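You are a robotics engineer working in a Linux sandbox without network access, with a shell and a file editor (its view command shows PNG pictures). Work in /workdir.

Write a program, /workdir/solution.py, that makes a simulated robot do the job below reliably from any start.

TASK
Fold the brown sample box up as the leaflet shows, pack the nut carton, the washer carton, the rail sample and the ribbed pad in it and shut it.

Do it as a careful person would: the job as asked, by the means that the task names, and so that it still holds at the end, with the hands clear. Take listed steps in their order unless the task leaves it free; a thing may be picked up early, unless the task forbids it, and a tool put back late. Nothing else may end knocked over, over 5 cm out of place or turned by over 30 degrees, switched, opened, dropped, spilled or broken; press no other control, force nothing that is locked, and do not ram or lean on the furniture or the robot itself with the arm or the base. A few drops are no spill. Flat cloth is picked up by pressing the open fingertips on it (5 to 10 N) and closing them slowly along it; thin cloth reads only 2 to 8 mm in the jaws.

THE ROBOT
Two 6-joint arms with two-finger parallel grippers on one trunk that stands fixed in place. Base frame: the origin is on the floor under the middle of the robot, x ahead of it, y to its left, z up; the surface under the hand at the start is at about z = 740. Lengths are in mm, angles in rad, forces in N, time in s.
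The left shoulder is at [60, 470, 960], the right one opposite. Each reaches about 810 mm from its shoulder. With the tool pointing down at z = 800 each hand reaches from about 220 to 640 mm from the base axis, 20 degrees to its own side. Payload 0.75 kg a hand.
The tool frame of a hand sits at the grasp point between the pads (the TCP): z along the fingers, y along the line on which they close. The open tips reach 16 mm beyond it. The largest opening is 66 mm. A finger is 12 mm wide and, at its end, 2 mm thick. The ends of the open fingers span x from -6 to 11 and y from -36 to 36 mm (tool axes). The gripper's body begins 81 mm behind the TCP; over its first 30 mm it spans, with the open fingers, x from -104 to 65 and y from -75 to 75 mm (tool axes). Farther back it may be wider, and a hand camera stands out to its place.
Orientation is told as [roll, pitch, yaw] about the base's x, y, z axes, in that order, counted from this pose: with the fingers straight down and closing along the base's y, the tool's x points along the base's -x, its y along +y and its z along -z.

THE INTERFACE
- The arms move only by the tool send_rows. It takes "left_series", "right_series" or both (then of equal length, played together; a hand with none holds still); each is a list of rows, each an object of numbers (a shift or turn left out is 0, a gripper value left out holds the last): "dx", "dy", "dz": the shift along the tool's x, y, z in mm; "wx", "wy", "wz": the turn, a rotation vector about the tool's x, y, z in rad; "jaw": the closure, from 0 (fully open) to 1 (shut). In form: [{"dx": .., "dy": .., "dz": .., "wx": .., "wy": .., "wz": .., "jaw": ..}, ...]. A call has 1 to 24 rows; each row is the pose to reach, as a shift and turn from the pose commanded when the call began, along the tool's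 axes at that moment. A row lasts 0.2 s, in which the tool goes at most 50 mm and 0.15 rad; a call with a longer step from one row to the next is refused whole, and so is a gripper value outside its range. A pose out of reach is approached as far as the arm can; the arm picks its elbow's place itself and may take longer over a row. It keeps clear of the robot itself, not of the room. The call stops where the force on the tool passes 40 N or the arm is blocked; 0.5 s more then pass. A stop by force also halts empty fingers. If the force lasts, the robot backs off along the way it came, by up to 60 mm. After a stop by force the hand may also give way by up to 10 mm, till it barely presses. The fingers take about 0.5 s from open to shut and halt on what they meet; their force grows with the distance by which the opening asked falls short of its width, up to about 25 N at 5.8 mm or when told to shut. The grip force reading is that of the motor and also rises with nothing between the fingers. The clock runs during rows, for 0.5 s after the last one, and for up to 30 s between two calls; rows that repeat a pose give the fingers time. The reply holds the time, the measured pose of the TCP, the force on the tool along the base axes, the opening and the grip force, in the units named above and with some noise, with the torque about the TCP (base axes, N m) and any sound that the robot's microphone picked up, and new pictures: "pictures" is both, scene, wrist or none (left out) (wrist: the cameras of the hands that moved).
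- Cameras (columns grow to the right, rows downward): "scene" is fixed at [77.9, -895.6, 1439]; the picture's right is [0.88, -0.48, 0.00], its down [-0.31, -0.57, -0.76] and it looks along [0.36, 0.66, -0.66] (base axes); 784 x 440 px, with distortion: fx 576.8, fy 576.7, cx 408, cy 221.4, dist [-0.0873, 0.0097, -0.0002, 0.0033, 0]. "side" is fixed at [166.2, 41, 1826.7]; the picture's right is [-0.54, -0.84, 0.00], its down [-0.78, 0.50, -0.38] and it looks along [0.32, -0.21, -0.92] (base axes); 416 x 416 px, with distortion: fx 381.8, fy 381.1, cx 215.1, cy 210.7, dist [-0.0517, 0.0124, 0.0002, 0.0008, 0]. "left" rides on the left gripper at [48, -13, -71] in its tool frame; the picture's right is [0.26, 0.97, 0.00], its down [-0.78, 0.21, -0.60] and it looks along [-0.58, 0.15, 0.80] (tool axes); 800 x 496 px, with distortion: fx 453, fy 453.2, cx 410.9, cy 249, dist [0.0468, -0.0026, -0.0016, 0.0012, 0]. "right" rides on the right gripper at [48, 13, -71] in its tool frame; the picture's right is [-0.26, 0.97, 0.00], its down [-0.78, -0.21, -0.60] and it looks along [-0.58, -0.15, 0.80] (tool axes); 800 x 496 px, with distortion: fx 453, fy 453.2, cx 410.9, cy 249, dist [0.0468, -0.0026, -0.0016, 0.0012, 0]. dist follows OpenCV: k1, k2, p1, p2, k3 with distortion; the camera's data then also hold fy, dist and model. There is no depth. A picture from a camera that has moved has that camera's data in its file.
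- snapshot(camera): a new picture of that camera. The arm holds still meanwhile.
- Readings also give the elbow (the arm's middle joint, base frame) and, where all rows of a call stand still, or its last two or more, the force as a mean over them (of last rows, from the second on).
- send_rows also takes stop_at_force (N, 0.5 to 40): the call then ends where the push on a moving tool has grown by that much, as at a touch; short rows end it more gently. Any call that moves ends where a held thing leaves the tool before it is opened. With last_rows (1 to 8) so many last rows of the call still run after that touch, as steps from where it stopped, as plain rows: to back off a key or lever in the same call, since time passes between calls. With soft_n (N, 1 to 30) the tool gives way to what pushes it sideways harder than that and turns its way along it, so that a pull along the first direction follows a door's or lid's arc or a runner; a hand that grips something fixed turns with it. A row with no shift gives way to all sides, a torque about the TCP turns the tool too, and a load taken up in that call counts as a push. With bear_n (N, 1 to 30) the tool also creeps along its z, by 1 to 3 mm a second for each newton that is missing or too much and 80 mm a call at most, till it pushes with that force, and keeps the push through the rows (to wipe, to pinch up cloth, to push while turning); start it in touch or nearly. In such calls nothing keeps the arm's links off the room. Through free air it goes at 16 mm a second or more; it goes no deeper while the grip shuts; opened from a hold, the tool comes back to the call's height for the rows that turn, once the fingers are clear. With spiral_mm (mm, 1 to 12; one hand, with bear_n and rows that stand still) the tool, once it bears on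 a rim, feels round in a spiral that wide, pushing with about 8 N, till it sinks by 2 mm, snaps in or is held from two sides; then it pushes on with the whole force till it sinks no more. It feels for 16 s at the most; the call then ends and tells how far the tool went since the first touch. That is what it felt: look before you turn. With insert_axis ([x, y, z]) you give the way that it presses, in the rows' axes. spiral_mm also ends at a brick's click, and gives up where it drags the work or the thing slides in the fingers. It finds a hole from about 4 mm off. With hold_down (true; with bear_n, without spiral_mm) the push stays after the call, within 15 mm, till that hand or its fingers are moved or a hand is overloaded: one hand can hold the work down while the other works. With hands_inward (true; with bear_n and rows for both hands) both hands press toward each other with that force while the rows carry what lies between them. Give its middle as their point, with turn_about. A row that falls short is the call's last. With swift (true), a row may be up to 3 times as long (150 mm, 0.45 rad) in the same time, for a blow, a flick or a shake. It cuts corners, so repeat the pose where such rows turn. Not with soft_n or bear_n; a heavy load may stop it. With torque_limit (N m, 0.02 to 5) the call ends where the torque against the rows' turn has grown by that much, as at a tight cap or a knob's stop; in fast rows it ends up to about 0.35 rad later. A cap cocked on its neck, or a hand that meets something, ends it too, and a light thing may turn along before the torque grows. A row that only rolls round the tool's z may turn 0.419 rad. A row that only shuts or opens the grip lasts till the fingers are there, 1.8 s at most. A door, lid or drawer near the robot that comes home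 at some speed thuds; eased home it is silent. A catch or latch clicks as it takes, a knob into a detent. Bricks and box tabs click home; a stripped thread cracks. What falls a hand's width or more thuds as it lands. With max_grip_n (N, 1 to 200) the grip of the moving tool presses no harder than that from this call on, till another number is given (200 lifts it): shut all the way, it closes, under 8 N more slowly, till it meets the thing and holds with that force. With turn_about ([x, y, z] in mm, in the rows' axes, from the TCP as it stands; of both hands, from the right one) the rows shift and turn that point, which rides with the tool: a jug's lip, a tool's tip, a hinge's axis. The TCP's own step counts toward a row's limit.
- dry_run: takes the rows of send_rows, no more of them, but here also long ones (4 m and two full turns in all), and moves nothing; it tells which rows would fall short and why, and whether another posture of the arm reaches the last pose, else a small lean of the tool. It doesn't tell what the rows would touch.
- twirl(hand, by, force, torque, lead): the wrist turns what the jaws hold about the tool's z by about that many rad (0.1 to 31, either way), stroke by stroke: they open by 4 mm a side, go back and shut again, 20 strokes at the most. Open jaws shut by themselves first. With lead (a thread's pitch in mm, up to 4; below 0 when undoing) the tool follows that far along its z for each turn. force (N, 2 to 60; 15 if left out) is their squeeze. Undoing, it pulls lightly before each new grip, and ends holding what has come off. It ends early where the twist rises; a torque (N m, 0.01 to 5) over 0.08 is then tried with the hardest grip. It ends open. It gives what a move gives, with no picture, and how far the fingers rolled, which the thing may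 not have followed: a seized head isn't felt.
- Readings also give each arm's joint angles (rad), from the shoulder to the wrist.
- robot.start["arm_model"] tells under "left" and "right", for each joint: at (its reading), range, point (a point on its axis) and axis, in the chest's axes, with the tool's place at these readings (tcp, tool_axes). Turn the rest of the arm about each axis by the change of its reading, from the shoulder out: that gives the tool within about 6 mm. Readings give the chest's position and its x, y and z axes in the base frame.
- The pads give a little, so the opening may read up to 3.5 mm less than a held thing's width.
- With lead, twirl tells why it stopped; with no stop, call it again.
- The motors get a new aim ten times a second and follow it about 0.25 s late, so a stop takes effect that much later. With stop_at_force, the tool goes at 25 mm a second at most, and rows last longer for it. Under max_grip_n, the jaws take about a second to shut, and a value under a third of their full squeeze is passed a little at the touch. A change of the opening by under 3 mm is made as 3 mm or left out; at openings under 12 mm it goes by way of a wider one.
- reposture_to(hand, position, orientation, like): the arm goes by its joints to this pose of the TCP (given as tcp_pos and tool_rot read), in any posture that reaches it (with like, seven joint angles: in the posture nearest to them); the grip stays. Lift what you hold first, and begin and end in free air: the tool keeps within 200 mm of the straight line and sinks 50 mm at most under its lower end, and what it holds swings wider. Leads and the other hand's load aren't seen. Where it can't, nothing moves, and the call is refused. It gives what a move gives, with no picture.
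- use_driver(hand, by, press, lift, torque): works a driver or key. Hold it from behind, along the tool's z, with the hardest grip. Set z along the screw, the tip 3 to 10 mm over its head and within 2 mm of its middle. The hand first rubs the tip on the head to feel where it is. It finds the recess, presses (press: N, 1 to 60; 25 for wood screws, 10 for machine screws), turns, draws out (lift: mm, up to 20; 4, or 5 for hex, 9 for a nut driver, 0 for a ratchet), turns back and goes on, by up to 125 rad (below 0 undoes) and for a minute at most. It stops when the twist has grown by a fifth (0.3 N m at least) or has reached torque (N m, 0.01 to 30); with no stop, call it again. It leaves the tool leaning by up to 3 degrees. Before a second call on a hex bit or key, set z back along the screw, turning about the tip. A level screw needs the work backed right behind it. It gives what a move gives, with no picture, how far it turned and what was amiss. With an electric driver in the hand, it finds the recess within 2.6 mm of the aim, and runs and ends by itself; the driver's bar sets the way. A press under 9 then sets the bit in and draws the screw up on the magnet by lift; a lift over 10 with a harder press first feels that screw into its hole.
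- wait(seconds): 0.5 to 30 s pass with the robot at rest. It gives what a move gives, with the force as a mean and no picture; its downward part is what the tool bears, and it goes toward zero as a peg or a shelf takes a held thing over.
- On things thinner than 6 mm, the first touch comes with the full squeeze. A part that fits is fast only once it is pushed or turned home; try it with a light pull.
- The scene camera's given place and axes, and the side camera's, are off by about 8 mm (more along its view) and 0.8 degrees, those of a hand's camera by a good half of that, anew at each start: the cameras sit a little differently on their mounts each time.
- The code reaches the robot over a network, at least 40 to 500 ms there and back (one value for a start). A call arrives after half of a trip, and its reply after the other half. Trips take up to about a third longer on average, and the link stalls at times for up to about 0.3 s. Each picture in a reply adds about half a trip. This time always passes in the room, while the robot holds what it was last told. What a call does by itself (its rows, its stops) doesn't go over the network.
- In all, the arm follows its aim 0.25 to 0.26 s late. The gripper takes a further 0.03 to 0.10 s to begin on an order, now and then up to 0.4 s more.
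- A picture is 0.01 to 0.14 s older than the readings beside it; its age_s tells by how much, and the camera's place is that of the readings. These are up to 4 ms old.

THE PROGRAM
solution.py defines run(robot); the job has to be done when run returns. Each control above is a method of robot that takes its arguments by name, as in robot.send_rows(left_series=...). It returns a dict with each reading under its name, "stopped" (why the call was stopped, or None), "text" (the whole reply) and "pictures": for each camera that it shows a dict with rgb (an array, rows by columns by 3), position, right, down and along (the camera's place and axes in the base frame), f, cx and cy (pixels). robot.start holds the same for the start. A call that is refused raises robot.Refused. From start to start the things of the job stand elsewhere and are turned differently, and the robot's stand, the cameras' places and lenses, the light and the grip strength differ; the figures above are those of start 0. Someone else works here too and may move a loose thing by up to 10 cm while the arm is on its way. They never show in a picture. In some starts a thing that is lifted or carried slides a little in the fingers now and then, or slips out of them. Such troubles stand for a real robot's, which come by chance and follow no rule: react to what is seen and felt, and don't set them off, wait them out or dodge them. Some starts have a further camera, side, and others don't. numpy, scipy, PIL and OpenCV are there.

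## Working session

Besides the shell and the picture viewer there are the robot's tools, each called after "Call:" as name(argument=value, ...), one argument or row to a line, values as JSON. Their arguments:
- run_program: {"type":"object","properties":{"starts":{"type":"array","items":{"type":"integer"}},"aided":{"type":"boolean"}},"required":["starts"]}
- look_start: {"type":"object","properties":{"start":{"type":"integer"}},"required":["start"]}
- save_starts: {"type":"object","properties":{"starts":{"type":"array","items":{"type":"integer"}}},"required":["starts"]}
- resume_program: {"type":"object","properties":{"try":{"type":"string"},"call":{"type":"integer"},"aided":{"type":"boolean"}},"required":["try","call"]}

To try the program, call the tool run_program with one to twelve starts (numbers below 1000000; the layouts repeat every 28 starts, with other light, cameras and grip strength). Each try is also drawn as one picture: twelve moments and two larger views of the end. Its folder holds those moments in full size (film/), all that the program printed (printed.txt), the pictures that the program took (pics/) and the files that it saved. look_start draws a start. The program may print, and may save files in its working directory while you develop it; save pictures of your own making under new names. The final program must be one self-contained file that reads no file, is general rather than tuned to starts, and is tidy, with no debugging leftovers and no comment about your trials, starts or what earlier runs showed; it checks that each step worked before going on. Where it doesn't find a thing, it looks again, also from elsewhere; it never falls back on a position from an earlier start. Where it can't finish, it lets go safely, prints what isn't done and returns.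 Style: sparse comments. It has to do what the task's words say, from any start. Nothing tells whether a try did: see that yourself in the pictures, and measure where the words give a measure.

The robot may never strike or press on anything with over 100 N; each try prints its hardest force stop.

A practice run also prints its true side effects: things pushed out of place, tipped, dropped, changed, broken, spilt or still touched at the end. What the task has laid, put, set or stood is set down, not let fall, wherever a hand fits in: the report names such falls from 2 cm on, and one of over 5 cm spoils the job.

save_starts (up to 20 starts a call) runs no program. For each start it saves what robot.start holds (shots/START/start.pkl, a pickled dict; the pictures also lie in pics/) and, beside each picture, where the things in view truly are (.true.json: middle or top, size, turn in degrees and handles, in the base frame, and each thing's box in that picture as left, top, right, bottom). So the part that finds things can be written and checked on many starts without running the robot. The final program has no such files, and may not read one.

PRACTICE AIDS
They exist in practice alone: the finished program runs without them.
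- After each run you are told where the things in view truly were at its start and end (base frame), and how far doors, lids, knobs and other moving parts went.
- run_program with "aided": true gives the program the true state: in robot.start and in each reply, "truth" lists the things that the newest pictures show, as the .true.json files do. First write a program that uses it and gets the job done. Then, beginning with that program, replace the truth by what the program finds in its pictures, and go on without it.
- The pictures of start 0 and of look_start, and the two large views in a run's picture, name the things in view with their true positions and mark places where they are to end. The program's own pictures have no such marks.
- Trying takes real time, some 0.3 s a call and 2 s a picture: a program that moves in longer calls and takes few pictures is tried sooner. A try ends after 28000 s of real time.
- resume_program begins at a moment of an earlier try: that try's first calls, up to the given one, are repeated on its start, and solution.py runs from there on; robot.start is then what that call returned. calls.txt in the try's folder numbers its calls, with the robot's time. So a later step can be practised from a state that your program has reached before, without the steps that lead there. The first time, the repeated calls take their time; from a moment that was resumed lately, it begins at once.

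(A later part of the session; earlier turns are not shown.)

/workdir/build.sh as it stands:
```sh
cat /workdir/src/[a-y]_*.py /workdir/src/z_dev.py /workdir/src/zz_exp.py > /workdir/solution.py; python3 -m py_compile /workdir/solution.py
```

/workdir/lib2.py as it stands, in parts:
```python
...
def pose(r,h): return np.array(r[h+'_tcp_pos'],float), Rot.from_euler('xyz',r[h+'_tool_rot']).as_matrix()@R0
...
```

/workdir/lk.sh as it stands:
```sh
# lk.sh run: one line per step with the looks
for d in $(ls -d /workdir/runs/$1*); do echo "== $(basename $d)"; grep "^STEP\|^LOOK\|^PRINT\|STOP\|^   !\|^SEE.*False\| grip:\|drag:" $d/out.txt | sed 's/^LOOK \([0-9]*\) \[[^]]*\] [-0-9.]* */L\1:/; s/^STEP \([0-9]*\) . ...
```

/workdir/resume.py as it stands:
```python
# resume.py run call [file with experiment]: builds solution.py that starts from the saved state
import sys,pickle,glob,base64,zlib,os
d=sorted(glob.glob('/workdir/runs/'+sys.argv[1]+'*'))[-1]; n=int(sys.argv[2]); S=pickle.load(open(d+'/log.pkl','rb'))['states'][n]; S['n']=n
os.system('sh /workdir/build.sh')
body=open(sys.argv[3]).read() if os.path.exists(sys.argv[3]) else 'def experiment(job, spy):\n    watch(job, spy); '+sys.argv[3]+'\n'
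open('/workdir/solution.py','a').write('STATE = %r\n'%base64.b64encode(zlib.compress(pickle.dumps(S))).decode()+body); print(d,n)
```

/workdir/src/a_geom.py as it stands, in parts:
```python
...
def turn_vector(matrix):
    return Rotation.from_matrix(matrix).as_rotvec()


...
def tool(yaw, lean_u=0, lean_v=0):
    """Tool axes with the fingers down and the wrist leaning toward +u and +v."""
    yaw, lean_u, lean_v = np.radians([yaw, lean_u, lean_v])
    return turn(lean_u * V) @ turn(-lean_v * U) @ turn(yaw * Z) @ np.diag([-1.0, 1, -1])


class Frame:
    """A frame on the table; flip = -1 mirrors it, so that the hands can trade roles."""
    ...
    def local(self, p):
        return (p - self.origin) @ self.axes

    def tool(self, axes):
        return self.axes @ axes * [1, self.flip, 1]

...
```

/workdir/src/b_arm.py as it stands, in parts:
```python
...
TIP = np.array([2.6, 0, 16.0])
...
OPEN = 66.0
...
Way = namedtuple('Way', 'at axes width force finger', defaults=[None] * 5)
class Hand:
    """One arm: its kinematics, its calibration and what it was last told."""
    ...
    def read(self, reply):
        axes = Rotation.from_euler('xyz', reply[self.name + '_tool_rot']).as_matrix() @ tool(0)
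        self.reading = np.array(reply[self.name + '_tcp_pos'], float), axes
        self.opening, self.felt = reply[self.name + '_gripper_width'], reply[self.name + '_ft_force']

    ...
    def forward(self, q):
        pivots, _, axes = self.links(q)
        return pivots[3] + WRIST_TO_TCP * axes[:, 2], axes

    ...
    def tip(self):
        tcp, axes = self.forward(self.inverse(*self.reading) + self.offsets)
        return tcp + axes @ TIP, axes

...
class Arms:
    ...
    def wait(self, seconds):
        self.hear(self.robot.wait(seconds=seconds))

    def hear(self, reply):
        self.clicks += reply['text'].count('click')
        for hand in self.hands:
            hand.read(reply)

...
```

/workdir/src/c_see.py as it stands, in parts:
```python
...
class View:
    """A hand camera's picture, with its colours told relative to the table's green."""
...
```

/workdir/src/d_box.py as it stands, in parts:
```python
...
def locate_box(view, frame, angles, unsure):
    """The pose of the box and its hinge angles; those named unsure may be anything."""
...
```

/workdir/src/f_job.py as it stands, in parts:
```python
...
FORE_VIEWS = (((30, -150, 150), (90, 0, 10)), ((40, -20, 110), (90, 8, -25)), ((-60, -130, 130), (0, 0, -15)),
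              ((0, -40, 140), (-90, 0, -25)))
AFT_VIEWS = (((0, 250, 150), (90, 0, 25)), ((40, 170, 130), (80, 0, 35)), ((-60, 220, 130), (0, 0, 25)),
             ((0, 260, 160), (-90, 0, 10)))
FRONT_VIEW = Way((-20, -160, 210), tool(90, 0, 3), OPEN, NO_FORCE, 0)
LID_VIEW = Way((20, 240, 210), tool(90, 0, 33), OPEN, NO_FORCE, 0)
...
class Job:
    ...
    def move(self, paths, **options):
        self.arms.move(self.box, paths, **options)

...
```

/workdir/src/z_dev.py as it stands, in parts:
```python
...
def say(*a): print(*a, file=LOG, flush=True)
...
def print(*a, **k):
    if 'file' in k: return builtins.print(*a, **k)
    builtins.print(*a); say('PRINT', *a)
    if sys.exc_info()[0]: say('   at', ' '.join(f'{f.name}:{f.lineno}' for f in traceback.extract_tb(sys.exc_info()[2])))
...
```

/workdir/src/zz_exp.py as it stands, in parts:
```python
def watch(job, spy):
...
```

Call:
run_program(
  starts=[243,246],
  aided=true,
)

```text
start 243: the program ran to its end; ended at 1097 s after 469 calls; force stops 1, the hardest at 40 N; side effects: none; picture: runs/077_start243/film.png
truly, at the start (base frame, mm): brown sample box middle [380.0, -118.0, 741.0], turned 159.0 degrees; nut carton middle [382.0, 148.0, 749.0], turned 35.0 degrees; brown sample box inside top [380.0, -119.0, 743.0], turned 159.0 degrees; washer carton middle [324.0, 278.0, 749.0], turned -137.0 degrees; rail sample middle [537.0, -373.0, 750.0], turned -65.0 degrees; ribbed pad middle [436.0, -452.0, 749.0], turned 69.0 degrees; brown sample box right front ear middle [304.0, 21.0, 741.0], turned to -0.0 degrees (shut 90.0, open 0.0); brown sample box inner wall middle [435.0, 27.0, 741.0], turned to 0.0 degrees (shut 90.0, open 0.0); brown sample box wall top middle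 [426.0, 2.0, 741.0], turned to -0.0 degrees (shut 90.0, open 0.0); brown sample box front wall middle [416.0, -24.0, 741.0], turned to -0.0 degrees (shut 90.0, open 0.0); brown sample box right side middle [267.0, -75.0, 741.0], turned to 0.0 degrees (shut 90.0, open 0.0); brown sample box left lid wing middle [413.0, -343.0, 741.0], turned to 0.0 degrees (shut 90.0, open 0.0); brown sample box left back ear middle [458.0, -254.0, 741.0], turned to 0.0 degrees (shut 90.0, open 0.0); brown sample box lid middle [311.0, -301.0, 741.0], turned to 0.0 degrees (shut 90.0, open 0.0); brown sample box left front ear middle [529.0, -65.0, 741.0], turned to -0.0 degrees (shut 90.0, open 0.0); brown sample box lid flap middle [279.0, -387.0, 741.0], turned to 0.0 degrees (shut 90.0, open 0.0)
truly, at the end (base frame, mm): brown sample box middle [393.0, 52.0, 741.0], turned -171.0 degrees; nut carton middle [438.0, 68.0, 752.0], turned -81.0 degrees; brown sample box inside top [394.0, 50.0, 743.0], turned -171.0 degrees; washer carton middle [343.0, 72.0, 752.0], turned 97.0 degrees; rail sample middle [391.0, 67.0, 753.0], turned 96.0 degrees; ribbed pad middle [356.0, 1.0, 752.0], turned 99.0 degrees; brown sample box wall top middle [382.0, 125.0, 790.0], turned to 80.2 degrees (shut 90.0, open 0.0); brown sample box front wall middle [381.0, 128.0, 766.0], turned to 89.5 degrees (shut 90.0, open 0.0); brown sample box inner wall middle [382.0, 121.0, 767.0], turned to 99.2 degrees (shut 90.0, open 0.0); brown sample box lid flap middle [383.0, 117.0, 765.0], turned to 85.0 degrees (shut 90.0, open 0.0); brown sample box right front ear middle [315.0, 114.0, 766.0], turned to 89.6 degrees (shut 90.0, open 0.0); brown sample box left front ear middle [448.0, 135.0, 766.0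], turned to 89.6 degrees (shut 90.0, open 0.0); brown sample box back wall middle [406.0, -25.0, 766.0], turned to 87.6 degrees (shut 90.0, open 0.0); brown sample box lid middle [395.0, 45.0, 787.0], turned to 94.3 degrees (shut 90.0, open 0.0); brown sample box right back ear middle [336.0, -32.0, 766.0], turned to 89.4 degrees (shut 90.0, open 0.0); brown sample box left back ear middle [474.0, -9.0, 766.0], turned to 89.7 degrees (shut 90.0, open 0.0)
truly, parts that move: brown sample box right front ear turns from 90 (shut) to 0 (open) degrees: -0 at the start, -27.9 to 153.7 on the way, 89.6 at the end; brown sample box inner wall turns from 90 (shut) to 0 (open) degrees: 0 at the start, 0 to 109.5 on the way, 99.2 at the end; brown sample box wall top turns from 90 (shut) to 0 (open) degrees: -0 at the start, -0.2 to 98.3 on the way, 80.2 at the end; brown sample box front wall turns from 90 (shut) to 0 (open) degrees: -0 at the start, -0.1 to 91.2 on the way, 89.5 at the end; brown sample box right side turns from 90 (shut) to 0 (open) degrees: 0 at the start, 0 to 146.5 on the way, 89.6 at the end; brown sample box left lid wing turns from 90 (shut) to 0 (open) degrees: 0 at the start, 0 to 155.7 on the way, 91.9 at the end; brown sample box left back ear turns from 90 (shut) to 0 (open) degrees: 0 at the start, -17.1 to 144.5 on the way, 89.7 at the end; brown sample box lid turns from 90 (shut) to 0 (open) degrees: 0 at the start, -0.2 to 94.3 on the way, 94.3 at the end
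slide the flat box within reach: stopped in row 5 (right hand): the force on the tool passed its limit at 40 N (the readings are from after the stop); the commanded pose is now the measured one
pack the nut carton: stopped in row 1 (left hand): the held thing left the tool; the commanded pose is now the measured one
done 1096.8

start 246: the program ran to its end; ended at 963 s after 385 calls; force stops 0; side effects: none; picture: runs/077_start246/film.png
truly, at the start (base frame, mm): brown sample box middle [391.0, -27.0, 741.0], turned -1.0 degrees; nut carton middle [401.0, 390.0, 749.0], turned -74.0 degrees; brown sample box inside top [391.0, -25.0, 743.0], turned -1.0 degrees; washer carton middle [616.0, 335.0, 749.0], turned 121.0 degrees; rail sample middle [299.0, -327.0, 750.0], turned -104.0 degrees; ribbed pad middle [593.0, -235.0, 749.0], turned -45.0 degrees; brown sample box left front ear middle [269.0, -128.0, 741.0], turned to -0.0 degrees (shut 90.0, open 0.0); brown sample box wall top middle [389.0, -155.0, 741.0], turned to -0.0 degrees (shut 90.0, open 0.0); brown sample box front wall middle [389.0, -128.0, 741.0], turned to -0.0 degrees (shut 90.0, open 0.0); brown sample box inner wall middle [389.0, -182.0, 741.0], turned to 0.0 degrees (shut 90.0, open 0.0); brown sample box left side middle [270.0, -26.0, 741.0], turned to 0.0 degrees (shut 90.0, open 0.0); brown sample box left lid wing middle [283.0, 174.0, 741.0], turned to 0.0 degrees (shut 90.0, open 0.0); brown sample box lid middle [393.0, 169.0, 741.0], turned to 0.0 degrees (shut 90.0, open 0.0); brown sample box left back ear middle [272.0, 75.0, 741.0], turned to 0.0 degrees (shut 90.0, open 0.0); brown sample box back wall middle [392.0, 74.0, 741.0], turned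 to -0.0 degrees (shut 90.0, open 0.0); brown sample box right front ear middle [510.0, -131.0, 741.0], turned to -0.0 degrees (shut 90.0, open 0.0)
truly, at the end (base frame, mm): brown sample box middle [412.0, -48.0, 741.0], turned -8.0 degrees; nut carton middle [458.0, -37.0, 752.0], turned -96.0 degrees; washer carton middle [370.0, -11.0, 752.0], turned 82.0 degrees; rail sample middle [413.0, -27.0, 753.0], turned -98.0 degrees; brown sample box wall top middle [402.0, -121.0, 790.0], turned to 81.0 degrees (shut 90.0, open 0.0); brown sample box front wall middle [402.0, -124.0, 766.0], turned to 89.5 degrees (shut 90.0, open 0.0); brown sample box inner wall middle [403.0, -117.0, 767.0], turned to 98.0 degrees (shut 90.0, open 0.0); brown sample box lid flap middle [403.0, -113.0, 763.0], turned to 84.7 degrees (shut 90.0, open 0.0); brown sample box left front ear middle [335.0, -111.0, 766.0], turned to 89.6 degrees (shut 90.0, open 0.0); brown sample box lid middle [413.0, -41.0, 786.0], turned to 95.0 degrees (shut 90.0, open 0.0); brown sample box back wall middle [423.0, 29.0, 766.0], turned to 87.7 degrees (shut 90.0, open 0.0); brown sample box left back ear middle [353.0, 34.0, 766.0], turned to 89.6 degrees (shut 90.0, open 0.0); brown sample box right back ear middle [491.0, 15.0, 766.0], turned to 89.4 degrees (shut 90.0, open 0.0); brown sample box left lid wing middle [323.0, -31.0, 768.0], turned to 93.3 degrees (shut 90.0, open 0.0); brown sample box left side middle [316.0, -35.0, 766.0], turned to 89.7 degrees (shut 90.0, open 0.0); brown sample box right lid wing middle [502.0, -56.0, 768.0], turned to 96.5 degrees (shut 90.0, open 0.0)
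truly, parts that move: brown sample box left front ear turns from 90 (shut) to 0 (open) degrees: -0 at the start, -22.3 to 153 on the way, 89.6 at the end; brown sample box wall top turns from 90 (shut) to 0 (open) degrees: -0 at the start, -0.1 to 99.1 on the way, 81 at the end; brown sample box front wall turns from 90 (shut) to 0 (open) degrees: -0 at the start, -0 to 90.8 on the way, 89.5 at the end; brown sample box inner wall turns from 90 (shut) to 0 (open) degrees: 0 at the start, 0 to 109.5 on the way, 98 at the end; brown sample box left side turns from 90 (shut) to 0 (open) degrees: 0 at the start, 0 to 144.1 on the way, 89.7 at the end; brown sample box left lid wing turns from 90 (shut) to 0 (open) degrees: 0 at the start, 0 to 157.5 on the way, 93.3 at the end; brown sample box lid turns from 90 (shut) to 0 (open) degrees: 0 at the start, -0.2 to 95 on the way, 95 at the end; brown sample box left back ear turns from 90 (shut) to 0 (open) degrees: 0 at the start, -22.3 to 152.1 on the way, 89.6 at the end
pack the rail sample: stopped in row 4 (right hand): the held thing left the tool; the commanded pose is now the measured one
done 962.0
```

```bash
cd /workdir && sed -n '1,/^STEP 2/p' runs/077_start243/out.txt | grep -v "^SEE\|truth nut\|truth wash\|travel\|set_down\|grip:\|approach\|rise:" | cut -c1-190 | head -90; sh lk.sh 077_start243 400
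```

```text
      truth box [380, -118, 741] 159/0, nut [382, 148, 749] 35/0, washer [324, 278, 749] -137/0, rail [537, -373, 750] -65/0, ribbed [436, -452, 749] 69/0
STEP 0 find the box 0
#3 survey:947 t=6.1 l [400. 140. 282.] lag [-1.1 -0.2  1.1] w66.0 | r [ 400. -140.  282.] lag [ 1.1  0.6 -2.9] w66.0
#6 survey:947 t=10.7 l [440. 350. 300.] lag [ 0.3  0.2 -2.1] w66.0 | r [ 440. -350.  300.] lag [-0.7  0.4 -1.7] w66.0
#9 survey:947 t=13.1 l [300. 330. 301.] lag [-4.   0.6 -1.2] w66.0 | r [ 300. -330.  301.] lag [-0.8  2.5 -2.6] w66.0
#12 survey:947 t=15.9 l [330. 130. 291.] lag [-1.4  0.  -2.1] w66.0 | r [ 330. -130.  291.] lag [ 0.5 -2.  -7. ] w66.0
#15 survey:947 t=20.6 l [400. 260. 281.] lag [-0.2  0.3  0.9] w66.0 | r [ 400. -260.  281.] lag [ 0.5  0.4 -0.9] w66.0
#18 survey:947 t=24.3 l [470. 300. 252.] lag [-0.6  1.6  1. ] w66.0 | r [ 470. -300.  252.] lag [-0.2  1.1  0.7] w66.0
CAL box [ 386.1 -116.6] -21.4 -1 sightings 9 mounts 4
    left [0.0, -0.008, 0.004, -0.016, -0.041, 0.03] [ 2.   4.4 -2. ] [ 0.2  0.1 -0.3]
    right [-0.026, -0.02, 0.023, 0.063, -0.052, 0.059] [ 3.8 -1.   0.1] [-0.2 -0.4  0.1]
{'nut carton': array([392., 148.]), 'washer carton': array([334., 280.]), 'rail sample': array([ 537., -373.]), 'ribbed pad': array([ 436., -449.])}
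STEP 1 slide the flat box within reach 20
#45 drag:1305 t=80.4 l [442.  25.  14.] lag [-0.3 -0.2 -2. ] w10.2 | r [ 297. -345.   14.] lag [ 1.1 -1.4  0.8] w9.9
      truth box [381, -118, 742] 159/0
#46 drag:1306 t=82.3 l [442.  25.   4.] lag [ 0.1 -0.2  1.9] w9.9 | r [ 297. -345.    4.] lag [ 0.9 -2.   1.2] w9.9
#47 bear_down:931 t=83.4 l [442.  25.   4.] lag [ 0.2 -0.2  1.9] w9.9 | r [ 297. -345.    4.] lag [ 0.9 -2.   1.2] w9.9
   STOP stopped in row 5 (right hand): the force on the tool passed its limit at 40 N (the readings are from
      truth box [383, -98, 742] 162/0
#48 drag:1309 t=85.0 l [437.  45.  10.] lag [0. 0. 0.] w10.2 | r [ 313. -331.    5.] lag [0. 0. 0.] w9.9
PRINT slide the flat box within reach: stopped in row 5 (right hand): the force on the tool passed its limit at 40 N (the readings are from after the stop); the commanded pose is now the mea
   at attempt:1695 place_blank:1331 drag:1309 wrapper:1761 move:286
      truth box [382, -98, 742] 162/0
#50 let_go:1682 t=87.1 l [437.  45.  10.] lag [ 0.  -1.4  0.1] w10.2
      truth box [382, -99, 742] 162/0
#51 let_go:1686 t=89.0 l [435.  60.  69.] lag [-0.3 -4.1 -3.1] w10.2
#53 let_go:1682 t=91.6 r [ 313. -331.    5.] lag [-0.9 -1.5  0.1] w9.9
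      truth box [381, -100, 742] 162/0
#54 let_go:1686 t=93.5 r [ 310. -323.   65.] lag [-2.4 -5.3 -2.6] w9.9
#58 drag:1305 t=99.3 l [442.  25.  14.] lag [ 1.  -2.  -0.4] w10.2 | r [ 297. -345.   14.] lag [-4.5 -5.6 -1.1] w9.9
#59 drag:1306 t=101.2 l [442.  25.   4.] lag [ 1.5 -1.9  1.8] w10.2 | r [ 297. -345.    4.] lag [-4.  -5.7  1.2] w9.9
#60 bear_down:931 t=103.1 l [442.  25.   4.] lag [ 1.4 -1.8  1.8] w10.2 | r [ 297. -345.    4.] lag [-4.1 -5.6  1.3] w9.9
      truth box [360, 51, 742] 175/0
#61 drag:1309 t=106.2 l [381. 196.   4.] lag [ 4.6 -3.4  1.9] w10.2 | r [ 436. -198.    4.] lag [0.3 4.2 5.3] w9.9
#62 drag:1311 t=108.5 l [381. 196.  19.] lag [-0.5  0.2 -3.3] w10.2 | r [ 436. -198.   19.] lag [-2.9 -3.  -4.4] w9.9
#65 view_blank:1320 t=113.8 l [  30. -150.  151.] lag [-0.4  1.6 -3.1] w66.0 | r [ -0. 250. 152.] lag [-2.5  4.1 -5.7] w66.0
#90 drag:1305 t=157.6 l [387. 203.  14.] lag [-0.4 -2.1 -2.3] w9.9 | r [ 347. -192.   14.] lag [-2.  -6.3 -3. ] w10.2
      truth box [360, 51, 741] 175/0
#91 drag:1306 t=159.5 l [387. 203.   4.] lag [-1.  -1.9 -1.1] w9.9 | r [ 347. -192.    4.] lag [-1.4 -5.9  0.5] w10.2
#92 bear_down:931 t=160.4 l [387. 203.   4.] lag [-1.  -1.9 -1.1] w9.9 | r [ 347. -192.    4.] lag [-1.4 -5.9  0.5] w10.2
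      truth box [389, 43, 742] -172/0
#93 drag:1309 t=163.6 l [381. 196.   4.] lag [-5.  -8.2 -0.8] w9.9 | r [ 436. -198.    4.] lag [ 2.4 -6.6  1.1] w10.5
#94 drag:1311 t=165.5 l [381. 196.  19.] lag [ 1.1 -3.6 -2.3] w9.9 | r [ 436. -198.   19.] lag [-1.  -5.6 -4.6] w10.2
#97 view_blank:1320 t=170.6 l [  30. -150.  151.] lag [-1.5  1.2 -2.8] w66.0 | r [  0. 250. 152.] lag [-3.4  2.6 -4.1] w66.0
#102 view_blank:1320 t=176.2 l [  30. -150.  151.] lag [-1.2  2.1 -1.5] w66.0 | r [  0. 250. 152.] lag [-2.8  3.6 -4.4] w66.0
#105 view_blank:1320 t=178.9 l [ 40. -20. 112.] lag [-1.8  0.2 -4. ] w66.0 | r [ 40. 170. 133.] lag [-3.8  4.9 -7.6] w66.0
#108 view_blank:1320 t=183.5 l [ -60. -130.  131.] lag [ 0.1  1.5 -3. ] w66.0 | r [-60. 220. 131.] lag [-2.3  4.9 -4.8] w66.0
#111 view_blank:1320 t=187.8 l [  0. -40. 142.] lag [-1.9  1.4 -3.7] w66.0 | r [  0. 260. 161.] lag [-2.9  5.2 -5.4] w66.0
STEP 2 fold the sides up 113
== 077_start243

S0 
S1 g g g d d STOP stopped in row 5 (right hand): the force on the tool passed its limit at 40 N d PRINT slide the flat box within reach: stopped in row 5 (right hand): the force on the too at attempt:1695 place_blank:1331 drag:1309 wrapper:1761 move:286 d d d d g g g d d d d 
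S2 L122: L130:side1=34/32? L137:side1=86/85? fe1=-4/-5? be1=-2/-5? L145:side-1=26/26? L152:side-1=87/87? fe-1=-14/-13? be-1=-13/-13? 
S3 L161:fe-1=94/91? L170:fe1=86/84? L178: L187:be-1=82/81? L196:be-1=80/79? L205:be-1=90/90? L214:be1=86/86? 
S4 L222:fw=0/0? top=1/-0? L230:fw=0/1? top=21/7? in=0/14 L240:fw=47/49? top=63/56? in=10/16 STOP stopped in row 3 (left hand): the held thing left the tool; the commanded pose is heard: click, click L259:fw=91/90? 
S5 L267: L275:flap=26/24? L283: L292:bw=36/35? lid=0/15? 
S6 L301:bw=0/31 L309:bw=0/31 wing1=39/36? L316:bw=0/31 wing1=93/92? L324:bw=0/31 wing-1=37/37? L331:bw=0/31 wing-1=96/95? L337:bw=0/31 flap=58/58? L345:floor=1/0? bw=37/39? lid=0/0? 
S7 g g g STOP stopped in row 1 (left hand): the held thing left the tool; the commanded pose is PRINT pack the nut carton: stopped in row 1 (left hand): the held thing left the tool; the L362:bw=39/39? lid=0/0? g g g L382: 
S8 g g g L400: 
S9 g g g L421: 
S10 g g g L442: 
S11 L444: L469:bw=88/88? lid=94/94? PRINT done 1096.8 
```

```bash
cd /workdir && cat t25.py; sed -n '/^STEP 6/,/^STEP 7/p' runs/077_start243/out.txt | cut -c1-170
```

```text
# forces felt in the calls of a named function
import sys,pickle,glob,re,numpy as np
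fn=sys.argv[1]
for pre in sys.argv[2:]:
  for d in sorted(glob.glob('/workdir/runs/'+pre+'*')):
    try: L=pickle.load(open(d+'/log.pkl','rb'))['log']
    except Exception: continue
    o=[]
    for l in open(d+'/out.txt'):
        m=re.match(r'#(\d+) (\w+):(\d+)',l)
        if m and re.fullmatch(fn,m[2]):
            r=L[int(m[1])-1]
            if r: 
                f=[np.array(r[h+'_ft_force']) for h in('left','right')]
                if max(np.linalg.norm(x) for x in f)>float(__import__('os').environ.get('T',0)): o.append(f"{m[1]}{m[2][0]}:"+'/'.join(f'{np.linalg.norm(x):.0f}' for x in f))
    print(d[-12:],' '.join(o)[:260])
STEP 6 turn the wings and the flap in 292
      truth box [396, 48, 741] -172/0, lid=1
#293 rise:927 t=693.0 l [404.  67. 171.] lag [-1.3  2.1 -0.8] w50.1
#295 fold_wings:1605 t=699.8 r [ 20. 240. 212.] lag [-0.2  0.3  0.8] w65.7 | l [ -0. -10. 191.] lag [ 0.4 -1.5 -0.6] w50.1
#296 tip_back:1571 t=701.9 l [ -0. 105.  93.] lag [ 0.7 -2.6 -1.5] w50.1
      truth box [397, 40, 774] -172/25, back wall=31
#297 tip_back:1573 t=707.0 l [ -0. 157.  13.] lag [ 1.2 -2.1 -0.5] w50.1
      truth box [397, 36, 781] -172/31
#298 press:1359 t=708.9 l [ -0. 158.   6.] lag [ 2.4 -1.2 -1.2] w50.1
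#299 bear_down:931 t=710.7 l [ 428. -105.    6.] lag [ 2.2  1.7 -1.2] w50.1
#300 look:1008 t=711.8 r [ 20. 240. 212.] lag [-0.1  0.5  0.1] w65.7
LOOK 301 [406.9  49.5] 8.0 back wall=0/31
      truth leaflet [716, -145, 873] -84/0
#302 lift:1372 t=714.7 r [138. 182.  12.] lag [-3.6 -0.5  0.5] w65.7
#303 touch:935 t=716.5 r [136. 182.   2.] lag [-2.1  0.1 -0. ] w65.7
      truth left lid wing=7
#304 lift:1374 t=718.0 r [132. 182.   0.] lag [-0.3  0.8  6.3] w66.0 | l [ -1. 156.   6.] lag [ 3.2 -0.6 -0.7] w51.9
      truth box [398, 36, 781] -172/31, left lid wing=74
#305 lift:1377 t=723.5 r [113. 182.  35.] lag [-8.6 -1.1 -4.6] w66.0
      truth left lid wing=36
#306 lift:1378 t=725.2 r [139. 182.  31.] lag [-3.4 -1.   0.4] w65.7 | l [ -1. 156.   6.] lag [ 2.1 -1.5 -1.2] w50.1
#307 rise:927 t=726.6 r [ 537. -116.   72.] lag [-2.2  1.9  4.1] w65.7
#308 look:1008 t=728.7 r [ 60. 210. 222.] lag [-3.3  1.6  3.1] w65.7
LOOK 309 [407.   49.3] 7.9 back wall=0/31 wing1=39/36?
#310 bend:1387 t=731.7 r [139. 218.  26.] lag [0.2 3.3 0.8] w65.7
      truth left lid wing=60
#311 bend:1388 t=734.4 r [111. 218.  25.] lag [ 1.9 -0.4  3.4] w66.0
      truth left lid wing=150
#312 bend:1389 t=737.9 r [ 65. 218.  15.] lag [0.4 0.  5.4] w66.0
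      truth left lid wing=156
      truth left lid wing=92
#314 bend:1393 t=749.9 r [122. 218.  80.] lag [-1.  -0.4  2.8] w65.7
      truth box [397, 36, 781] -172/31
#315 look:1008 t=751.8 r [ 60. 210. 222.] lag [-2.1  0.8  2.6] w65.7
LOOK 316 [407.   49.3] 7.9 back wall=0/31 wing1=93/92?
#317 lift:1372 t=755.4 r [-138.  182.   12.] lag [-2.1  0.6  2.9] w65.7
#318 touch:935 t=757.2 r [-136.  182.    2.] lag [-0.3 -1.   0.1] w65.7
#319 lift:1374 t=758.8 r [-132.  182.    0.] lag [1.8 1.9 1.7] w66.0 | l [ -0. 156.   6.] lag [-0.6 -2.5 -1.4] w49.8
      truth right lid wing=74
#320 lift:1377 t=764.4 r [-102.  182.   40.] lag [-0.3  2.8  1. ] w66.0
      truth right lid wing=38
#321 lift:1378 t=766.1 r [-139.  182.   35.] lag [2.2 0.9 0.9] w65.7 | l [ -0. 156.   6.] lag [-1.1 -1.2 -1.2] w49.8
#322 rise:927 t=767.5 r [ 327. -146.   72.] lag [ 0.  -1.1  0.1] w65.7
#323 look:1008 t=769.7 r [-20. 210. 222.] lag [-2.4  1.1 -0.2] w65.7
LOOK 324 [406.9  49.5] 8.1 back wall=0/31 wing-1=37/37?
#325 bend:1387 t=772.7 r [-139.  218.   26.] lag [-0.3 -0.3  2.4] w65.7
      truth right lid wing=52
#326 bend:1388 t=775.4 r [-111.  218.   25.] lag [-4.9 -1.6 -1.1] w66.0
      truth right lid wing=158
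#327 bend:1389 t=778.9 r [-65. 218.  15.] lag [ 1.1 -0.3  0.6] w66.0
      truth right lid wing=95
#329 bend:1393 t=791.1 r [-122.  218.   80.] lag [0.6 1.5 0.8] w65.7
#330 look:1008 t=793.2 r [-20. 210. 222.] lag [-4.2  1.2 -1.8] w65.7
LOOK 331 [406.8  49.7] 8.1 back wall=0/31 wing-1=96/95?
#332 bend:1387 t=798.0 r [  0. 314.  24.] lag [ 0.4 -0.2  2.8] w30.0
      truth lid flap=44
#333 bend:1388 t=800.7 r [ -0. 287.  23.] lag [ 1.3  9.7 -0.9] w30.6
      truth lid flap=116
#334 bend:1389 t=803.0 r [ -0. 257.  28.] lag [ 0.9 -1.1  4.2] w30.3
      truth lid flap=58
#335 bend:1393 t=805.7 r [  0. 297.  78.] lag [-2.4 -1.6 -0.7] w30.0
#336 look:1008 t=809.5 r [ 20. 240. 212.] lag [-2.4  0.2  3.5] w66.0
LOOK 337 [406.4  50.1] 8.2 back wall=0/31 flap=58/58?
#338 tip_forward:1587 t=814.7 r [ -0. 297.  49.] lag [-1.1 -0.8  1.5] w30.6
#339 tip_forward:1588 t=817.1 r [  0. 278.  19.] lag [-0.3 -0.1  2.3] w11.4
      truth box [397, 35, 781] -172/31
#340 rise:927 t=821.0 l [ 428. -105.  173.] lag [ 0.3 -0.1  0.7] w50.1
#341 tip_forward:1592 t=823.9 l [ -20. -160.  210.] lag [-0.3  0.3  0.8] w66.0
      truth box [396, 46, 741] -171/0, lid flap=56, back wall=39
#342 tip_forward:1593 t=829.4 r [  0. 220. 144.] lag [-1.2  0.6  1.1] w11.4
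#343 tip_forward:1594 t=832.7 r [-30. 330. 226.] lag [0.3 1.4 2.3] w30.6
#344 look:1008 t=833.8 l [ -20. -160.  210.] lag [-1.  -2.1  1.2] w66.0
LOOK 345 [406.3  48.2] 8.5 floor=1/0? back wall=37/39? lid=0/0?
STEP 7 pack the nut carton 345
```

```bash
cd /workdir && ls runs/077_start243/pics | grep png | tail -32 | tr '\n' ' '; cat runs/076_start243/pics/391_right.json | head -c 700; echo; cat > t28.py <<'EOF'
# replay of a clean run's looks: where the hand stood relative to its aim
import sys,json,glob,cv2,numpy as np,pickle
src=''.join(open(f).read() for f in sorted(glob.glob('/workdir/src/[a-y]_*.py')))
exec(src)
np.set_printoptions(precision=1,suppress=True,linewidth=200)
def pic(d,n):
    p=json.load(open(f'{d}/pics/{n}.json')); p['rgb']=cv2.imread(f'{d}/pics/{n}.png')[...,::-1]; return p
L=pickle.load(open('/workdir/runs/077_start243/log.pkl','rb'))
S=L['states'][324]
h=Hand.__new__(Hand); vars(h).update(S['hands']['right']); h.opening=65.7
for d,names in (('runs/076_start243',['366','375','382','391','400','410','480','568','721']),('runs/077_start243',sys.argv[1:])):
    box=Frame(*S['box']); ang=dict(S['angles']); ang['wing',-1]=0; ang['wing',1]=0
    for n in names:
        v=View(h,pic(d,n+'_right'))
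        st=locate_box(v,box,ang,[('wing',1),('wing',-1)])
        if not st: print(n,'none'); continue
        box,ang=st; tcp,ax=h.forward(v.q+h.offsets); tip=tcp+ax@TIP
        print(d[-12:],n,box.pose[:2],np.degrees(box.pose[2]).round(1),'tip',box.local(tip),round(ang['wing',1]),round(ang['wing',-1]), 'rot',np.degrees(turn_vector(ax@box.tool(LID_VIEW.axes).T)))
EOF
```

```text
273_left.png 284_left.png 305_left.png 313_right.png 322_right.png 330_right.png 340_right.png 350_right.png 358_right.png 366_right.png 374_right.png 382_right.png 388_right.png 397_left.png 400_left.png 402_left.png 414_left.png 416_left.png 419_left.png 421_left.png 435_left.png 438_left.png 440_left.png 454_left.png 458_right.png 460_right.png 476_left.png 480_right.png 482_right.png 497_left.png 499_left.png 526_left.png {"position": [408.0, -174.6, 1044.7], "right": [0.9897, -0.0171, -0.1423], "down": [0.0044, -0.9888, 0.1494], "along": [-0.1433, -0.1486, -0.9785], "f": 453.0, "cx": 410.9, "cy": 249.0, "fy": 453.2, "dist": [0.0468, -0.0026, -0.0016, 0.0012, 0], "model": "radial", "age_s": 0.116}
```

```bash
cd /workdir && python3 t28.py 350 358 366 374 382 388
```

```text
076_start243 366 [410.   44.5] 6.1 tip [ 16.4 240.5 208.6] 2 1 rot [-0.5  0.8 -0.4]
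076_start243 375 [410.5  44. ] 5.6 tip [ 60.1 211.6 216.2] 30 1 rot [-0.6  0.7  0.8]
076_start243 382 [410.8  43.6] 5.6 tip [ 55.8 211.2 214.1] 104 1 rot [-0.7  1.5  0.3]
076_start243 391 [409.8  43.9] 5.6 tip [-23.8 213.6 215.4] 103 0 rot [-0.9  1.1  0.1]
076_start243 400 [409.4  44.2] 5.8 tip [-26.4 210.9 215.6] 103 1 rot [-0.9  1.1 -0. ]
076_start243 410 [408.5  42.8] 6.4 tip [-23.  212.2 214.4] 103 2 rot [-0.9  0.9 -0.4]
076_start243 480 [405.   42.1] 7.5 tip [-23.8 214.5 215. ] 103 1 rot [-0.7  0.9  0. ]
076_start243 568 [403.4  40. ] 8.0 tip [-22.8 214.8 213.6] 102 2 rot [-0.9  1.3  0.1]
076_start243 721 [393.1  32.9] 10.5 tip [-23.9 211.9 215.1] 103 2 rot [-0.8  1.1  0.1]
077_start243 350 [406.7  49.2] 8.1 tip [ 18.3 237.6 212.4] 3 1 rot [ 0.  -0.1 -0.4]
077_start243 358 [406.8  49.1] 8.0 tip [ 56.1 210.4 225.5] 39 1 rot [-0.  -0.3 -0.2]
077_start243 366 [407.   49.1] 7.9 tip [ 56.8 209.6 225. ] 93 1 rot [ 0.1 -0.4 -0.1]
077_start243 374 [407.   49.5] 8.1 tip [-23.9 210.9 222.2] 93 37 rot [-0.1 -0.  -0.4]
077_start243 382 [406.9  49.7] 8.1 tip [-25.2 210.4 220.6] 93 96 rot [-0.3 -0.  -0.1]
077_start243 388 [404.6  60.7] 8.3 tip [ 16.4 250.9 216. ] 94 96 rot [ 0.1 -0.1 -0.2]
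```

```bash
cd /workdir && cat > exp_r.py <<'EOF'
def experiment(job, spy):
    watch(job, spy); A = job.arms; h = A.right
    def tour():
        for at, leans in AFT_VIEWS[:3]:
            job.move({h: [Way(at, tool(*leans), OPEN)]}, hold=1)
    tour()
    for k in range(2):
        tcp, axes = h.sent
        rot = Rotation.from_matrix(axes @ tool(0).T).as_euler('xyz')
        last = spy.log[-1]; say([k for k in last if 'joint' in k], last['right_joint angles'] if 'right_joint angles' in last else None)
        key = [k for k in last if k.startswith('right_joint')][0]
        r = spy.reposture_to(hand='right', position=[float(x) for x in tcp], orientation=[float(x) for x in rot], like=list(last[key]))
        say(r['text']); A.hear(r); say('sent', tcp, rot.round(3).tolist(), 'lag', h.tip()[0] - h.aim[0])
        tour()
EOF
python3 resume.py 077_start243 113 exp_r.py
```

```text
/workdir/runs/077_start243 113
```

Call:
resume_program(
  try="077_start243",
  call=113,
)

```text
start 243: the program ran to its end; ended at 220 s after 12 calls; force stops 1, the hardest at 40 N; side effects: none; picture: runs/078_start243/film.png
truly, at the start (base frame, mm): brown sample box middle [380.0, -118.0, 741.0], turned 159.0 degrees; nut carton middle [382.0, 148.0, 749.0], turned 35.0 degrees; brown sample box inside top [380.0, -119.0, 743.0], turned 159.0 degrees; washer carton middle [324.0, 278.0, 749.0], turned -137.0 degrees; rail sample middle [537.0, -373.0, 750.0], turned -65.0 degrees; ribbed pad middle [436.0, -452.0, 749.0], turned 69.0 degrees; brown sample box right front ear middle [304.0, 21.0, 741.0], turned to -0.0 degrees (shut 90.0, open 0.0); brown sample box inner wall middle [435.0, 27.0, 741.0], turned to 0.0 degrees (shut 90.0, open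 0.0); brown sample box wall top middle [426.0, 2.0, 741.0], turned to -0.0 degrees (shut 90.0, open 0.0); brown sample box front wall middle [416.0, -24.0, 741.0], turned to -0.0 degrees (shut 90.0, open 0.0); brown sample box right side middle [267.0, -75.0, 741.0], turned to 0.0 degrees (shut 90.0, open 0.0); brown sample box left lid wing middle [413.0, -343.0, 741.0], turned to 0.0 degrees (shut 90.0, open 0.0); brown sample box left back ear middle [458.0, -254.0, 741.0], turned to 0.0 degrees (shut 90.0, open 0.0); brown sample box lid middle [311.0, -301.0, 741.0], turned to 0.0 degrees (shut 90.0, open 0.0); brown sample box left front ear middle [529.0, -65.0, 741.0], turned to -0.0 degrees (shut 90.0, open 0.0); brown sample box lid flap middle [279.0, -387.0, 741.0], turned to 0.0 degrees (shut 90.0, open 0.0)
truly, at the end (base frame, mm): brown sample box middle [389.0, 43.0, 742.0], turned -172.0 degrees; nut carton middle [409.0, 311.0, 749.0], turned 36.0 degrees; brown sample box inside top [389.0, 41.0, 743.0], turned -172.0 degrees; washer carton middle [319.0, 339.0, 749.0], turned -136.0 degrees; rail sample middle [537.0, -373.0, 750.0], turned -65.0 degrees; ribbed pad middle [436.0, -452.0, 749.0], turned 69.0 degrees; brown sample box right lid wing middle [307.0, -169.0, 742.0], turned to 0.3 degrees (shut 90.0, open 0.0); brown sample box lid middle [415.0, -151.0, 741.0], turned to 0.1 degrees (shut 90.0, open 0.0); brown sample box front wall middle [375.0, 143.0, 742.0], turned to 0.0 degrees (shut 90.0, open 0.0); brown sample box lid flap middle [428.0, -242.0, 742.0], turned to 0.3 degrees (shut 90.0, open 0.0); brown sample box wall top middle [372.0, 170.0, 742.0], turned to -0.1 degrees (shut 90.0, open 0.0); brown sample box inner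 wall middle [368.0, 197.0, 742.0], turned to 0.1 degrees (shut 90.0, open 0.0); brown sample box back wall middle [403.0, -57.0, 742.0], turned to -0.2 degrees (shut 90.0, open 0.0); brown sample box right back ear middle [283.0, -73.0, 742.0], turned to 0.2 degrees (shut 90.0, open 0.0); brown sample box right side middle [269.0, 27.0, 742.0], turned to 0.1 degrees (shut 90.0, open 0.0); brown sample box left side middle [508.0, 59.0, 742.0], turned to 0.1 degrees (shut 90.0, open 0.0)
truly, parts that move: brown sample box right front ear turns from 90 (shut) to 0 (open) degrees: -0 at the start, -0 to 0.1 on the way, 0.1 at the end; brown sample box inner wall turns from 90 (shut) to 0 (open) degrees: 0 at the start, 0 to 0.2 on the way, 0.1 at the end; brown sample box wall top turns from 90 (shut) to 0 (open) degrees: -0 at the start, -0.2 to -0 on the way, -0.1 at the end; brown sample box front wall turns from 90 (shut) to 0 (open) degrees: -0 at the start, -0.1 to -0 on the way, 0 at the end; brown sample box right side turns from 90 (shut) to 0 (open) degrees: 0 at the start, 0 to 0.1 on the way, 0.1 at the end; brown sample box left lid wing turns from 90 (shut) to 0 (open) degrees: 0 at the start, 0 to 0.4 on the way, 0.4 at the end; brown sample box left back ear turns from 90 (shut) to 0 (open) degrees: 0 at the start, 0 to 0.1 on the way, 0.1 at the end; brown sample box lid turns from 90 (shut) to 0 (open) degrees: 0 at the start, 0 to 0.2 on the way, 0.1 at the end
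```

```bash
cd /workdir && cut -c1-220 runs/078_start243/out.txt | grep -v "^left_\|^chest"
```

```text
#115 tour:1837 t=195.5 r [  0. 250. 152.] lag [-2.4  3.3 -5. ] w66.0
#116 tour:1837 t=197.2 r [ 40. 170. 133.] lag [-2.3  5.9 -7.4] w66.0
#117 tour:1837 t=200.5 r [-60. 220. 131.] lag [-1.   4.7 -4.8] w66.0
['left_joint angles', 'right_joint angles', "right joints allow a turn about the tool's z of"] [0.564, 0.264, 0.0, 1.922, 0.471, 0.909, 0.033]
time_s: 201.4
right_tcp_pos: [358.5, -194.1, 874.9]
right_tool_rot: [0.379, 0.012, 0.257]
right_ft_force: [8.3, 3.9, -1.9]
right_torque: [-0.13, 0.14, 0.1]
right_gripper_width: 66.0
right_grip_force: 0.0
right_joint angles: [0.571, 0.262, 0.0, 1.927, 0.469, 0.901, 0.03]
right_elbow: [173.8, -397.1, 1234.1]
stops so far: 1, the hardest at 40 N
sent [ 359.4 -191.1  883.8] [0.388, -0.008, 0.261] lag [-1.5 -3.4 -5.4]
#119 tour:1837 t=205.2 r [  0. 250. 152.] lag [-4.8  0.8 -8.9] w66.0
#120 tour:1837 t=206.9 r [ 40. 170. 133.] lag [ -4.8   3.9 -10.5] w66.0
#121 tour:1837 t=210.2 r [-60. 220. 131.] lag [-2.5  2.6 -7.2] w66.0
['left_joint angles', 'right_joint angles', "right joints allow a turn about the tool's z of"] [0.571, 0.267, 0.0, 1.929, 0.476, 0.899, 0.03]
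time_s: 211.1
right_tcp_pos: [357.8, -193.6, 873.1]
right_tool_rot: [0.38, 0.019, 0.253]
right_ft_force: [8.4, 5.9, -2.5]
right_torque: [-0.03, 0.24, 0.01]
right_gripper_width: 66.0
right_grip_force: 0.0
right_joint angles: [0.571, 0.265, 0.0, 1.929, 0.476, 0.899, 0.03]
right_elbow: [175.0, -395.9, 1234.0]
stops so far: 1, the hardest at 40 N
sent [ 359.4 -191.1  883.8] [0.388, -0.008, 0.261] lag [-2.2 -2.9 -7.2]
#123 tour:1837 t=214.8 r [  0. 250. 152.] lag [-3.9  1.6 -8.8] w66.0
#124 tour:1837 t=216.5 r [ 40. 170. 133.] lag [ -4.7   1.7 -11.4] w66.0
#125 tour:1837 t=219.8 r [-60. 220. 131.] lag [-2.6  1.8 -7.8] w66.0
```

```bash
cd /workdir && cat > exp_r.py <<'EOF'
def experiment(job, spy):
    watch(job, spy); A = job.arms
    def tour(h):
        for at, leans in (AFT_VIEWS if h is job.aft else FORE_VIEWS)[:3]:
            job.move({h: [Way(at, tool(*leans), OPEN)]}, hold=1)
        job.move({h: [LID_VIEW if h is job.aft else FRONT_VIEW]}, hold=1)
    for h in (A.right, A.left):
      tour(h)
      for k in range(3):
        tcp, axes = h.sent
        rot = Rotation.from_matrix(axes @ tool(0).T).as_euler('xyz')
        last = spy.log[-1]
        r = spy.reposture_to(hand=h.name, position=[float(x) for x in tcp], orientation=[float(x) for x in rot], like=list(last[h.name + '_joint angles']))
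        A.hear(r); say('diff', h.reading[0] - tcp, np.degrees(turn_vector(h.reading[1] @ axes.T))); h.sent = h.reading
        A.wait(1); say('after wait', h.reading[0] - h.sent[0])
        tour(h)
EOF
python3 resume.py 077_start243 113 exp_r.py
```

```text
/workdir/runs/077_start243 113
```

Call:
resume_program(
  try="077_start243",
  call=113,
)

```text
start 243: the program ran to its end; ended at 301 s after 46 calls; force stops 0; side effects: none; picture: runs/079_start243/film.png
truly, at the start (base frame, mm): brown sample box middle [380.0, -118.0, 741.0], turned 159.0 degrees; nut carton middle [382.0, 148.0, 749.0], turned 35.0 degrees; brown sample box inside top [380.0, -119.0, 743.0], turned 159.0 degrees; washer carton middle [324.0, 278.0, 749.0], turned -137.0 degrees; rail sample middle [537.0, -373.0, 750.0], turned -65.0 degrees; ribbed pad middle [436.0, -452.0, 749.0], turned 69.0 degrees; brown sample box right front ear middle [304.0, 21.0, 741.0], turned to -0.0 degrees (shut 90.0, open 0.0); brown sample box inner wall middle [435.0, 27.0, 741.0], turned to 0.0 degrees (shut 90.0, open 0.0); brown sample box wall top middle [426.0, 2.0, 741.0], turned to -0.0 degrees (shut 90.0, open 0.0); brown sample box front wall middle [416.0, -24.0, 741.0], turned to -0.0 degrees (shut 90.0, open 0.0); brown sample box right side middle [267.0, -75.0, 741.0], turned to 0.0 degrees (shut 90.0, open 0.0); brown sample box left lid wing middle [413.0, -343.0, 741.0], turned to 0.0 degrees (shut 90.0, open 0.0); brown sample box left back ear middle [458.0, -254.0, 741.0], turned to 0.0 degrees (shut 90.0, open 0.0); brown sample box lid middle [311.0, -301.0, 741.0], turned to 0.0 degrees (shut 90.0, open 0.0); brown sample box left front ear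 middle [529.0, -65.0, 741.0], turned to -0.0 degrees (shut 90.0, open 0.0); brown sample box lid flap middle [279.0, -387.0, 741.0], turned to 0.0 degrees (shut 90.0, open 0.0)
truly, at the end (base frame, mm): brown sample box middle [389.0, 43.0, 742.0], turned -172.0 degrees; nut carton middle [409.0, 311.0, 749.0], turned 36.0 degrees; brown sample box inside top [389.0, 41.0, 743.0], turned -172.0 degrees; washer carton middle [319.0, 339.0, 749.0], turned -136.0 degrees; rail sample middle [537.0, -373.0, 750.0], turned -65.0 degrees; ribbed pad middle [436.0, -452.0, 749.0], turned 69.0 degrees; brown sample box inner wall middle [368.0, 197.0, 742.0], turned to 0.1 degrees (shut 90.0, open 0.0); brown sample box wall top middle [372.0, 170.0, 742.0], turned to -0.1 degrees (shut 90.0, open 0.0); brown sample box lid flap middle [428.0, -242.0, 742.0], turned to 0.3 degrees (shut 90.0, open 0.0); brown sample box lid middle [415.0, -151.0, 741.0], turned to 0.1 degrees (shut 90.0, open 0.0); brown sample box front wall middle [375.0, 143.0, 742.0], turned to 0.0 degrees (shut 90.0, open 0.0); brown sample box left lid wing middle [525.0, -140.0, 742.0], turned to 0.4 degrees (shut 90.0, open 0.0); brown sample box right front ear middle [256.0, 128.0, 742.0], turned to 0.1 degrees (shut 90.0, open 0.0); brown sample box right lid wing middle [307.0, -169.0, 742.0], turned to 0.3 degrees (shut 90.0, open 0.0); brown sample box back wall middle [403.0, -57.0, 742.0], turned to -0.2 degrees (shut 90.0, open 0.0); brown sample box left front ear middle [495.0, 161.0, 742.0], turned to 0.1 degrees (shut 90.0, open 0.0)
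truly, parts that move: brown sample box right front ear turns from 90 (shut) to 0 (open) degrees: -0 at the start, -0 to 0.1 on the way, 0.1 at the end; brown sample box inner wall turns from 90 (shut) to 0 (open) degrees: 0 at the start, 0 to 0.1 on the way, 0.1 at the end; brown sample box wall top turns from 90 (shut) to 0 (open) degrees: -0 at the start, -0.1 to -0 on the way, -0.1 at the end; brown sample box front wall turns from 90 (shut) to 0 (open) degrees: -0 at the start, -0 to -0 on the way, 0 at the end; brown sample box right side turns from 90 (shut) to 0 (open) degrees: 0 at the start, 0 to 0.1 on the way, 0.1 at the end; brown sample box left lid wing turns from 90 (shut) to 0 (open) degrees: 0 at the start, 0 to 0.4 on the way, 0.4 at the end; brown sample box left back ear turns from 90 (shut) to 0 (open) degrees: 0 at the start, 0 to 0.1 on the way, 0.1 at the end; brown sample box lid turns from 90 (shut) to 0 (open) degrees: 0 at the start, 0 to 0.1 on the way, 0.1 at the end
```

```bash
cd /workdir && cut -c1-220 runs/079_start243/out.txt | grep -v "^left_\|^chest"
```

```text
#115 tour:1837 t=195.5 r [  0. 250. 152.] lag [-3.   3.8 -4.9] w66.0
#116 tour:1837 t=197.2 r [ 40. 170. 133.] lag [-1.7  5.5 -7. ] w66.0
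#117 tour:1837 t=200.5 r [-60. 220. 131.] lag [-1.1  5.  -4.2] w66.0
#118 tour:1838 t=204.2 r [ 20. 240. 212.] lag [-3.9  3.  -6. ] w66.0
diff [-3.6 -3.3 -6.5] [-0.7  1.  -0. ]
after wait [0.4 0.3 0.2]
#121 tour:1837 t=208.3 r [  0. 250. 152.] lag [ 1.9  0.3 -2.8] w66.0
#122 tour:1837 t=210.0 r [ 40. 170. 133.] lag [ 1.8 -1.8 -2.1] w66.0
#123 tour:1837 t=213.3 r [-60. 220. 131.] lag [ 3.4 -1.3 -2.3] w66.0
#124 tour:1838 t=217.1 r [ 20. 240. 212.] lag [ 1.4 -2.6 -3.2] w66.0
diff [-0.6  0.5 -2.9] [-0.2  0.1  0.3]
after wait [-0.1 -0.2 -0.5]
#127 tour:1837 t=221.2 r [  0. 250. 152.] lag [-2.4  1.9 -7.4] w66.0
#128 tour:1837 t=222.9 r [ 40. 170. 133.] lag [ -2.    3.  -10.2] w66.0
#129 tour:1837 t=226.2 r [-60. 220. 131.] lag [-2.3  2.9 -5.1] w66.0
#130 tour:1838 t=230.0 r [ 20. 240. 212.] lag [-2.4  0.  -7.5] w66.0
diff [-3.6 -0.4 -7. ] [-0.6  0.9  0.4]
after wait [0.3 0.1 0.2]
#133 tour:1837 t=234.1 r [  0. 250. 152.] lag [ 2.1 -0.1 -2.4] w66.0
#134 tour:1837 t=235.8 r [ 40. 170. 133.] lag [ 2.2  2.5 -2.1] w66.0
#135 tour:1837 t=239.1 r [-60. 220. 131.] lag [ 4.6  1.9 -0.7] w66.0
#136 tour:1838 t=242.8 r [ 20. 240. 212.] lag [ 0.8  0.6 -2.2] w66.0
#138 tour:1837 t=249.8 l [  30. -150.  151.] lag [-0.9  2.3 -2.5] w66.0
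#139 tour:1837 t=251.9 l [ 40. -20. 112.] lag [-0.2  0.8 -1.6] w66.0
#140 tour:1837 t=255.9 l [ -60. -130.  131.] lag [-0.3  0.1 -1.7] w66.0
#141 tour:1838 t=259.6 l [ -20. -160.  210.] lag [-0.6  0.9 -2.9] w66.0
diff [-1.6 -0.4 -2.4] [ 0.2 -0.   0.1]
after wait [ 0.   0.2 -0.3]
#144 tour:1837 t=263.7 l [  30. -150.  151.] lag [-0.1 -1.  -5.3] w66.0
#145 tour:1837 t=265.8 l [ 40. -20. 112.] lag [-1.9  0.  -7.8] w66.0
#146 tour:1837 t=269.7 l [ -60. -130.  131.] lag [-0.1 -2.7 -4.9] w66.0
#147 tour:1838 t=273.4 l [ -20. -160.  210.] lag [ 0.8 -2.1 -4.9] w66.0
diff [-0.9  1.7 -3.9] [0.5 0.7 0.1]
after wait [ 0.  -0.1 -0.1]
#150 tour:1837 t=277.5 l [  30. -150.  151.] lag [-1.1 -1.1 -3.5] w66.0
#151 tour:1837 t=279.6 l [ 40. -20. 112.] lag [-2.3 -1.9 -6.6] w66.0
#152 tour:1837 t=283.6 l [ -60. -130.  131.] lag [-0.5 -0.  -2.8] w66.0
#153 tour:1838 t=287.3 l [ -20. -160.  210.] lag [ 0.7 -0.8 -3.2] w66.0
diff [-0.6  2.  -3.2] [0.5 0.3 0.2]
after wait [ 0.  -0.1 -0.1]
#156 tour:1837 t=291.5 l [  30. -150.  151.] lag [-0.2  1.9 -7.3] w66.0
#157 tour:1837 t=293.6 l [ 40. -20. 112.] lag [-3.8  0.3 -4.7] w66.0
#158 tour:1837 t=297.6 l [ -60. -130.  131.] lag [-0.1 -1.6 -4. ] w66.0
#159 tour:1838 t=301.3 l [ -20. -160.  210.] lag [-0.9 -0.8 -4.7] w66.0
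```

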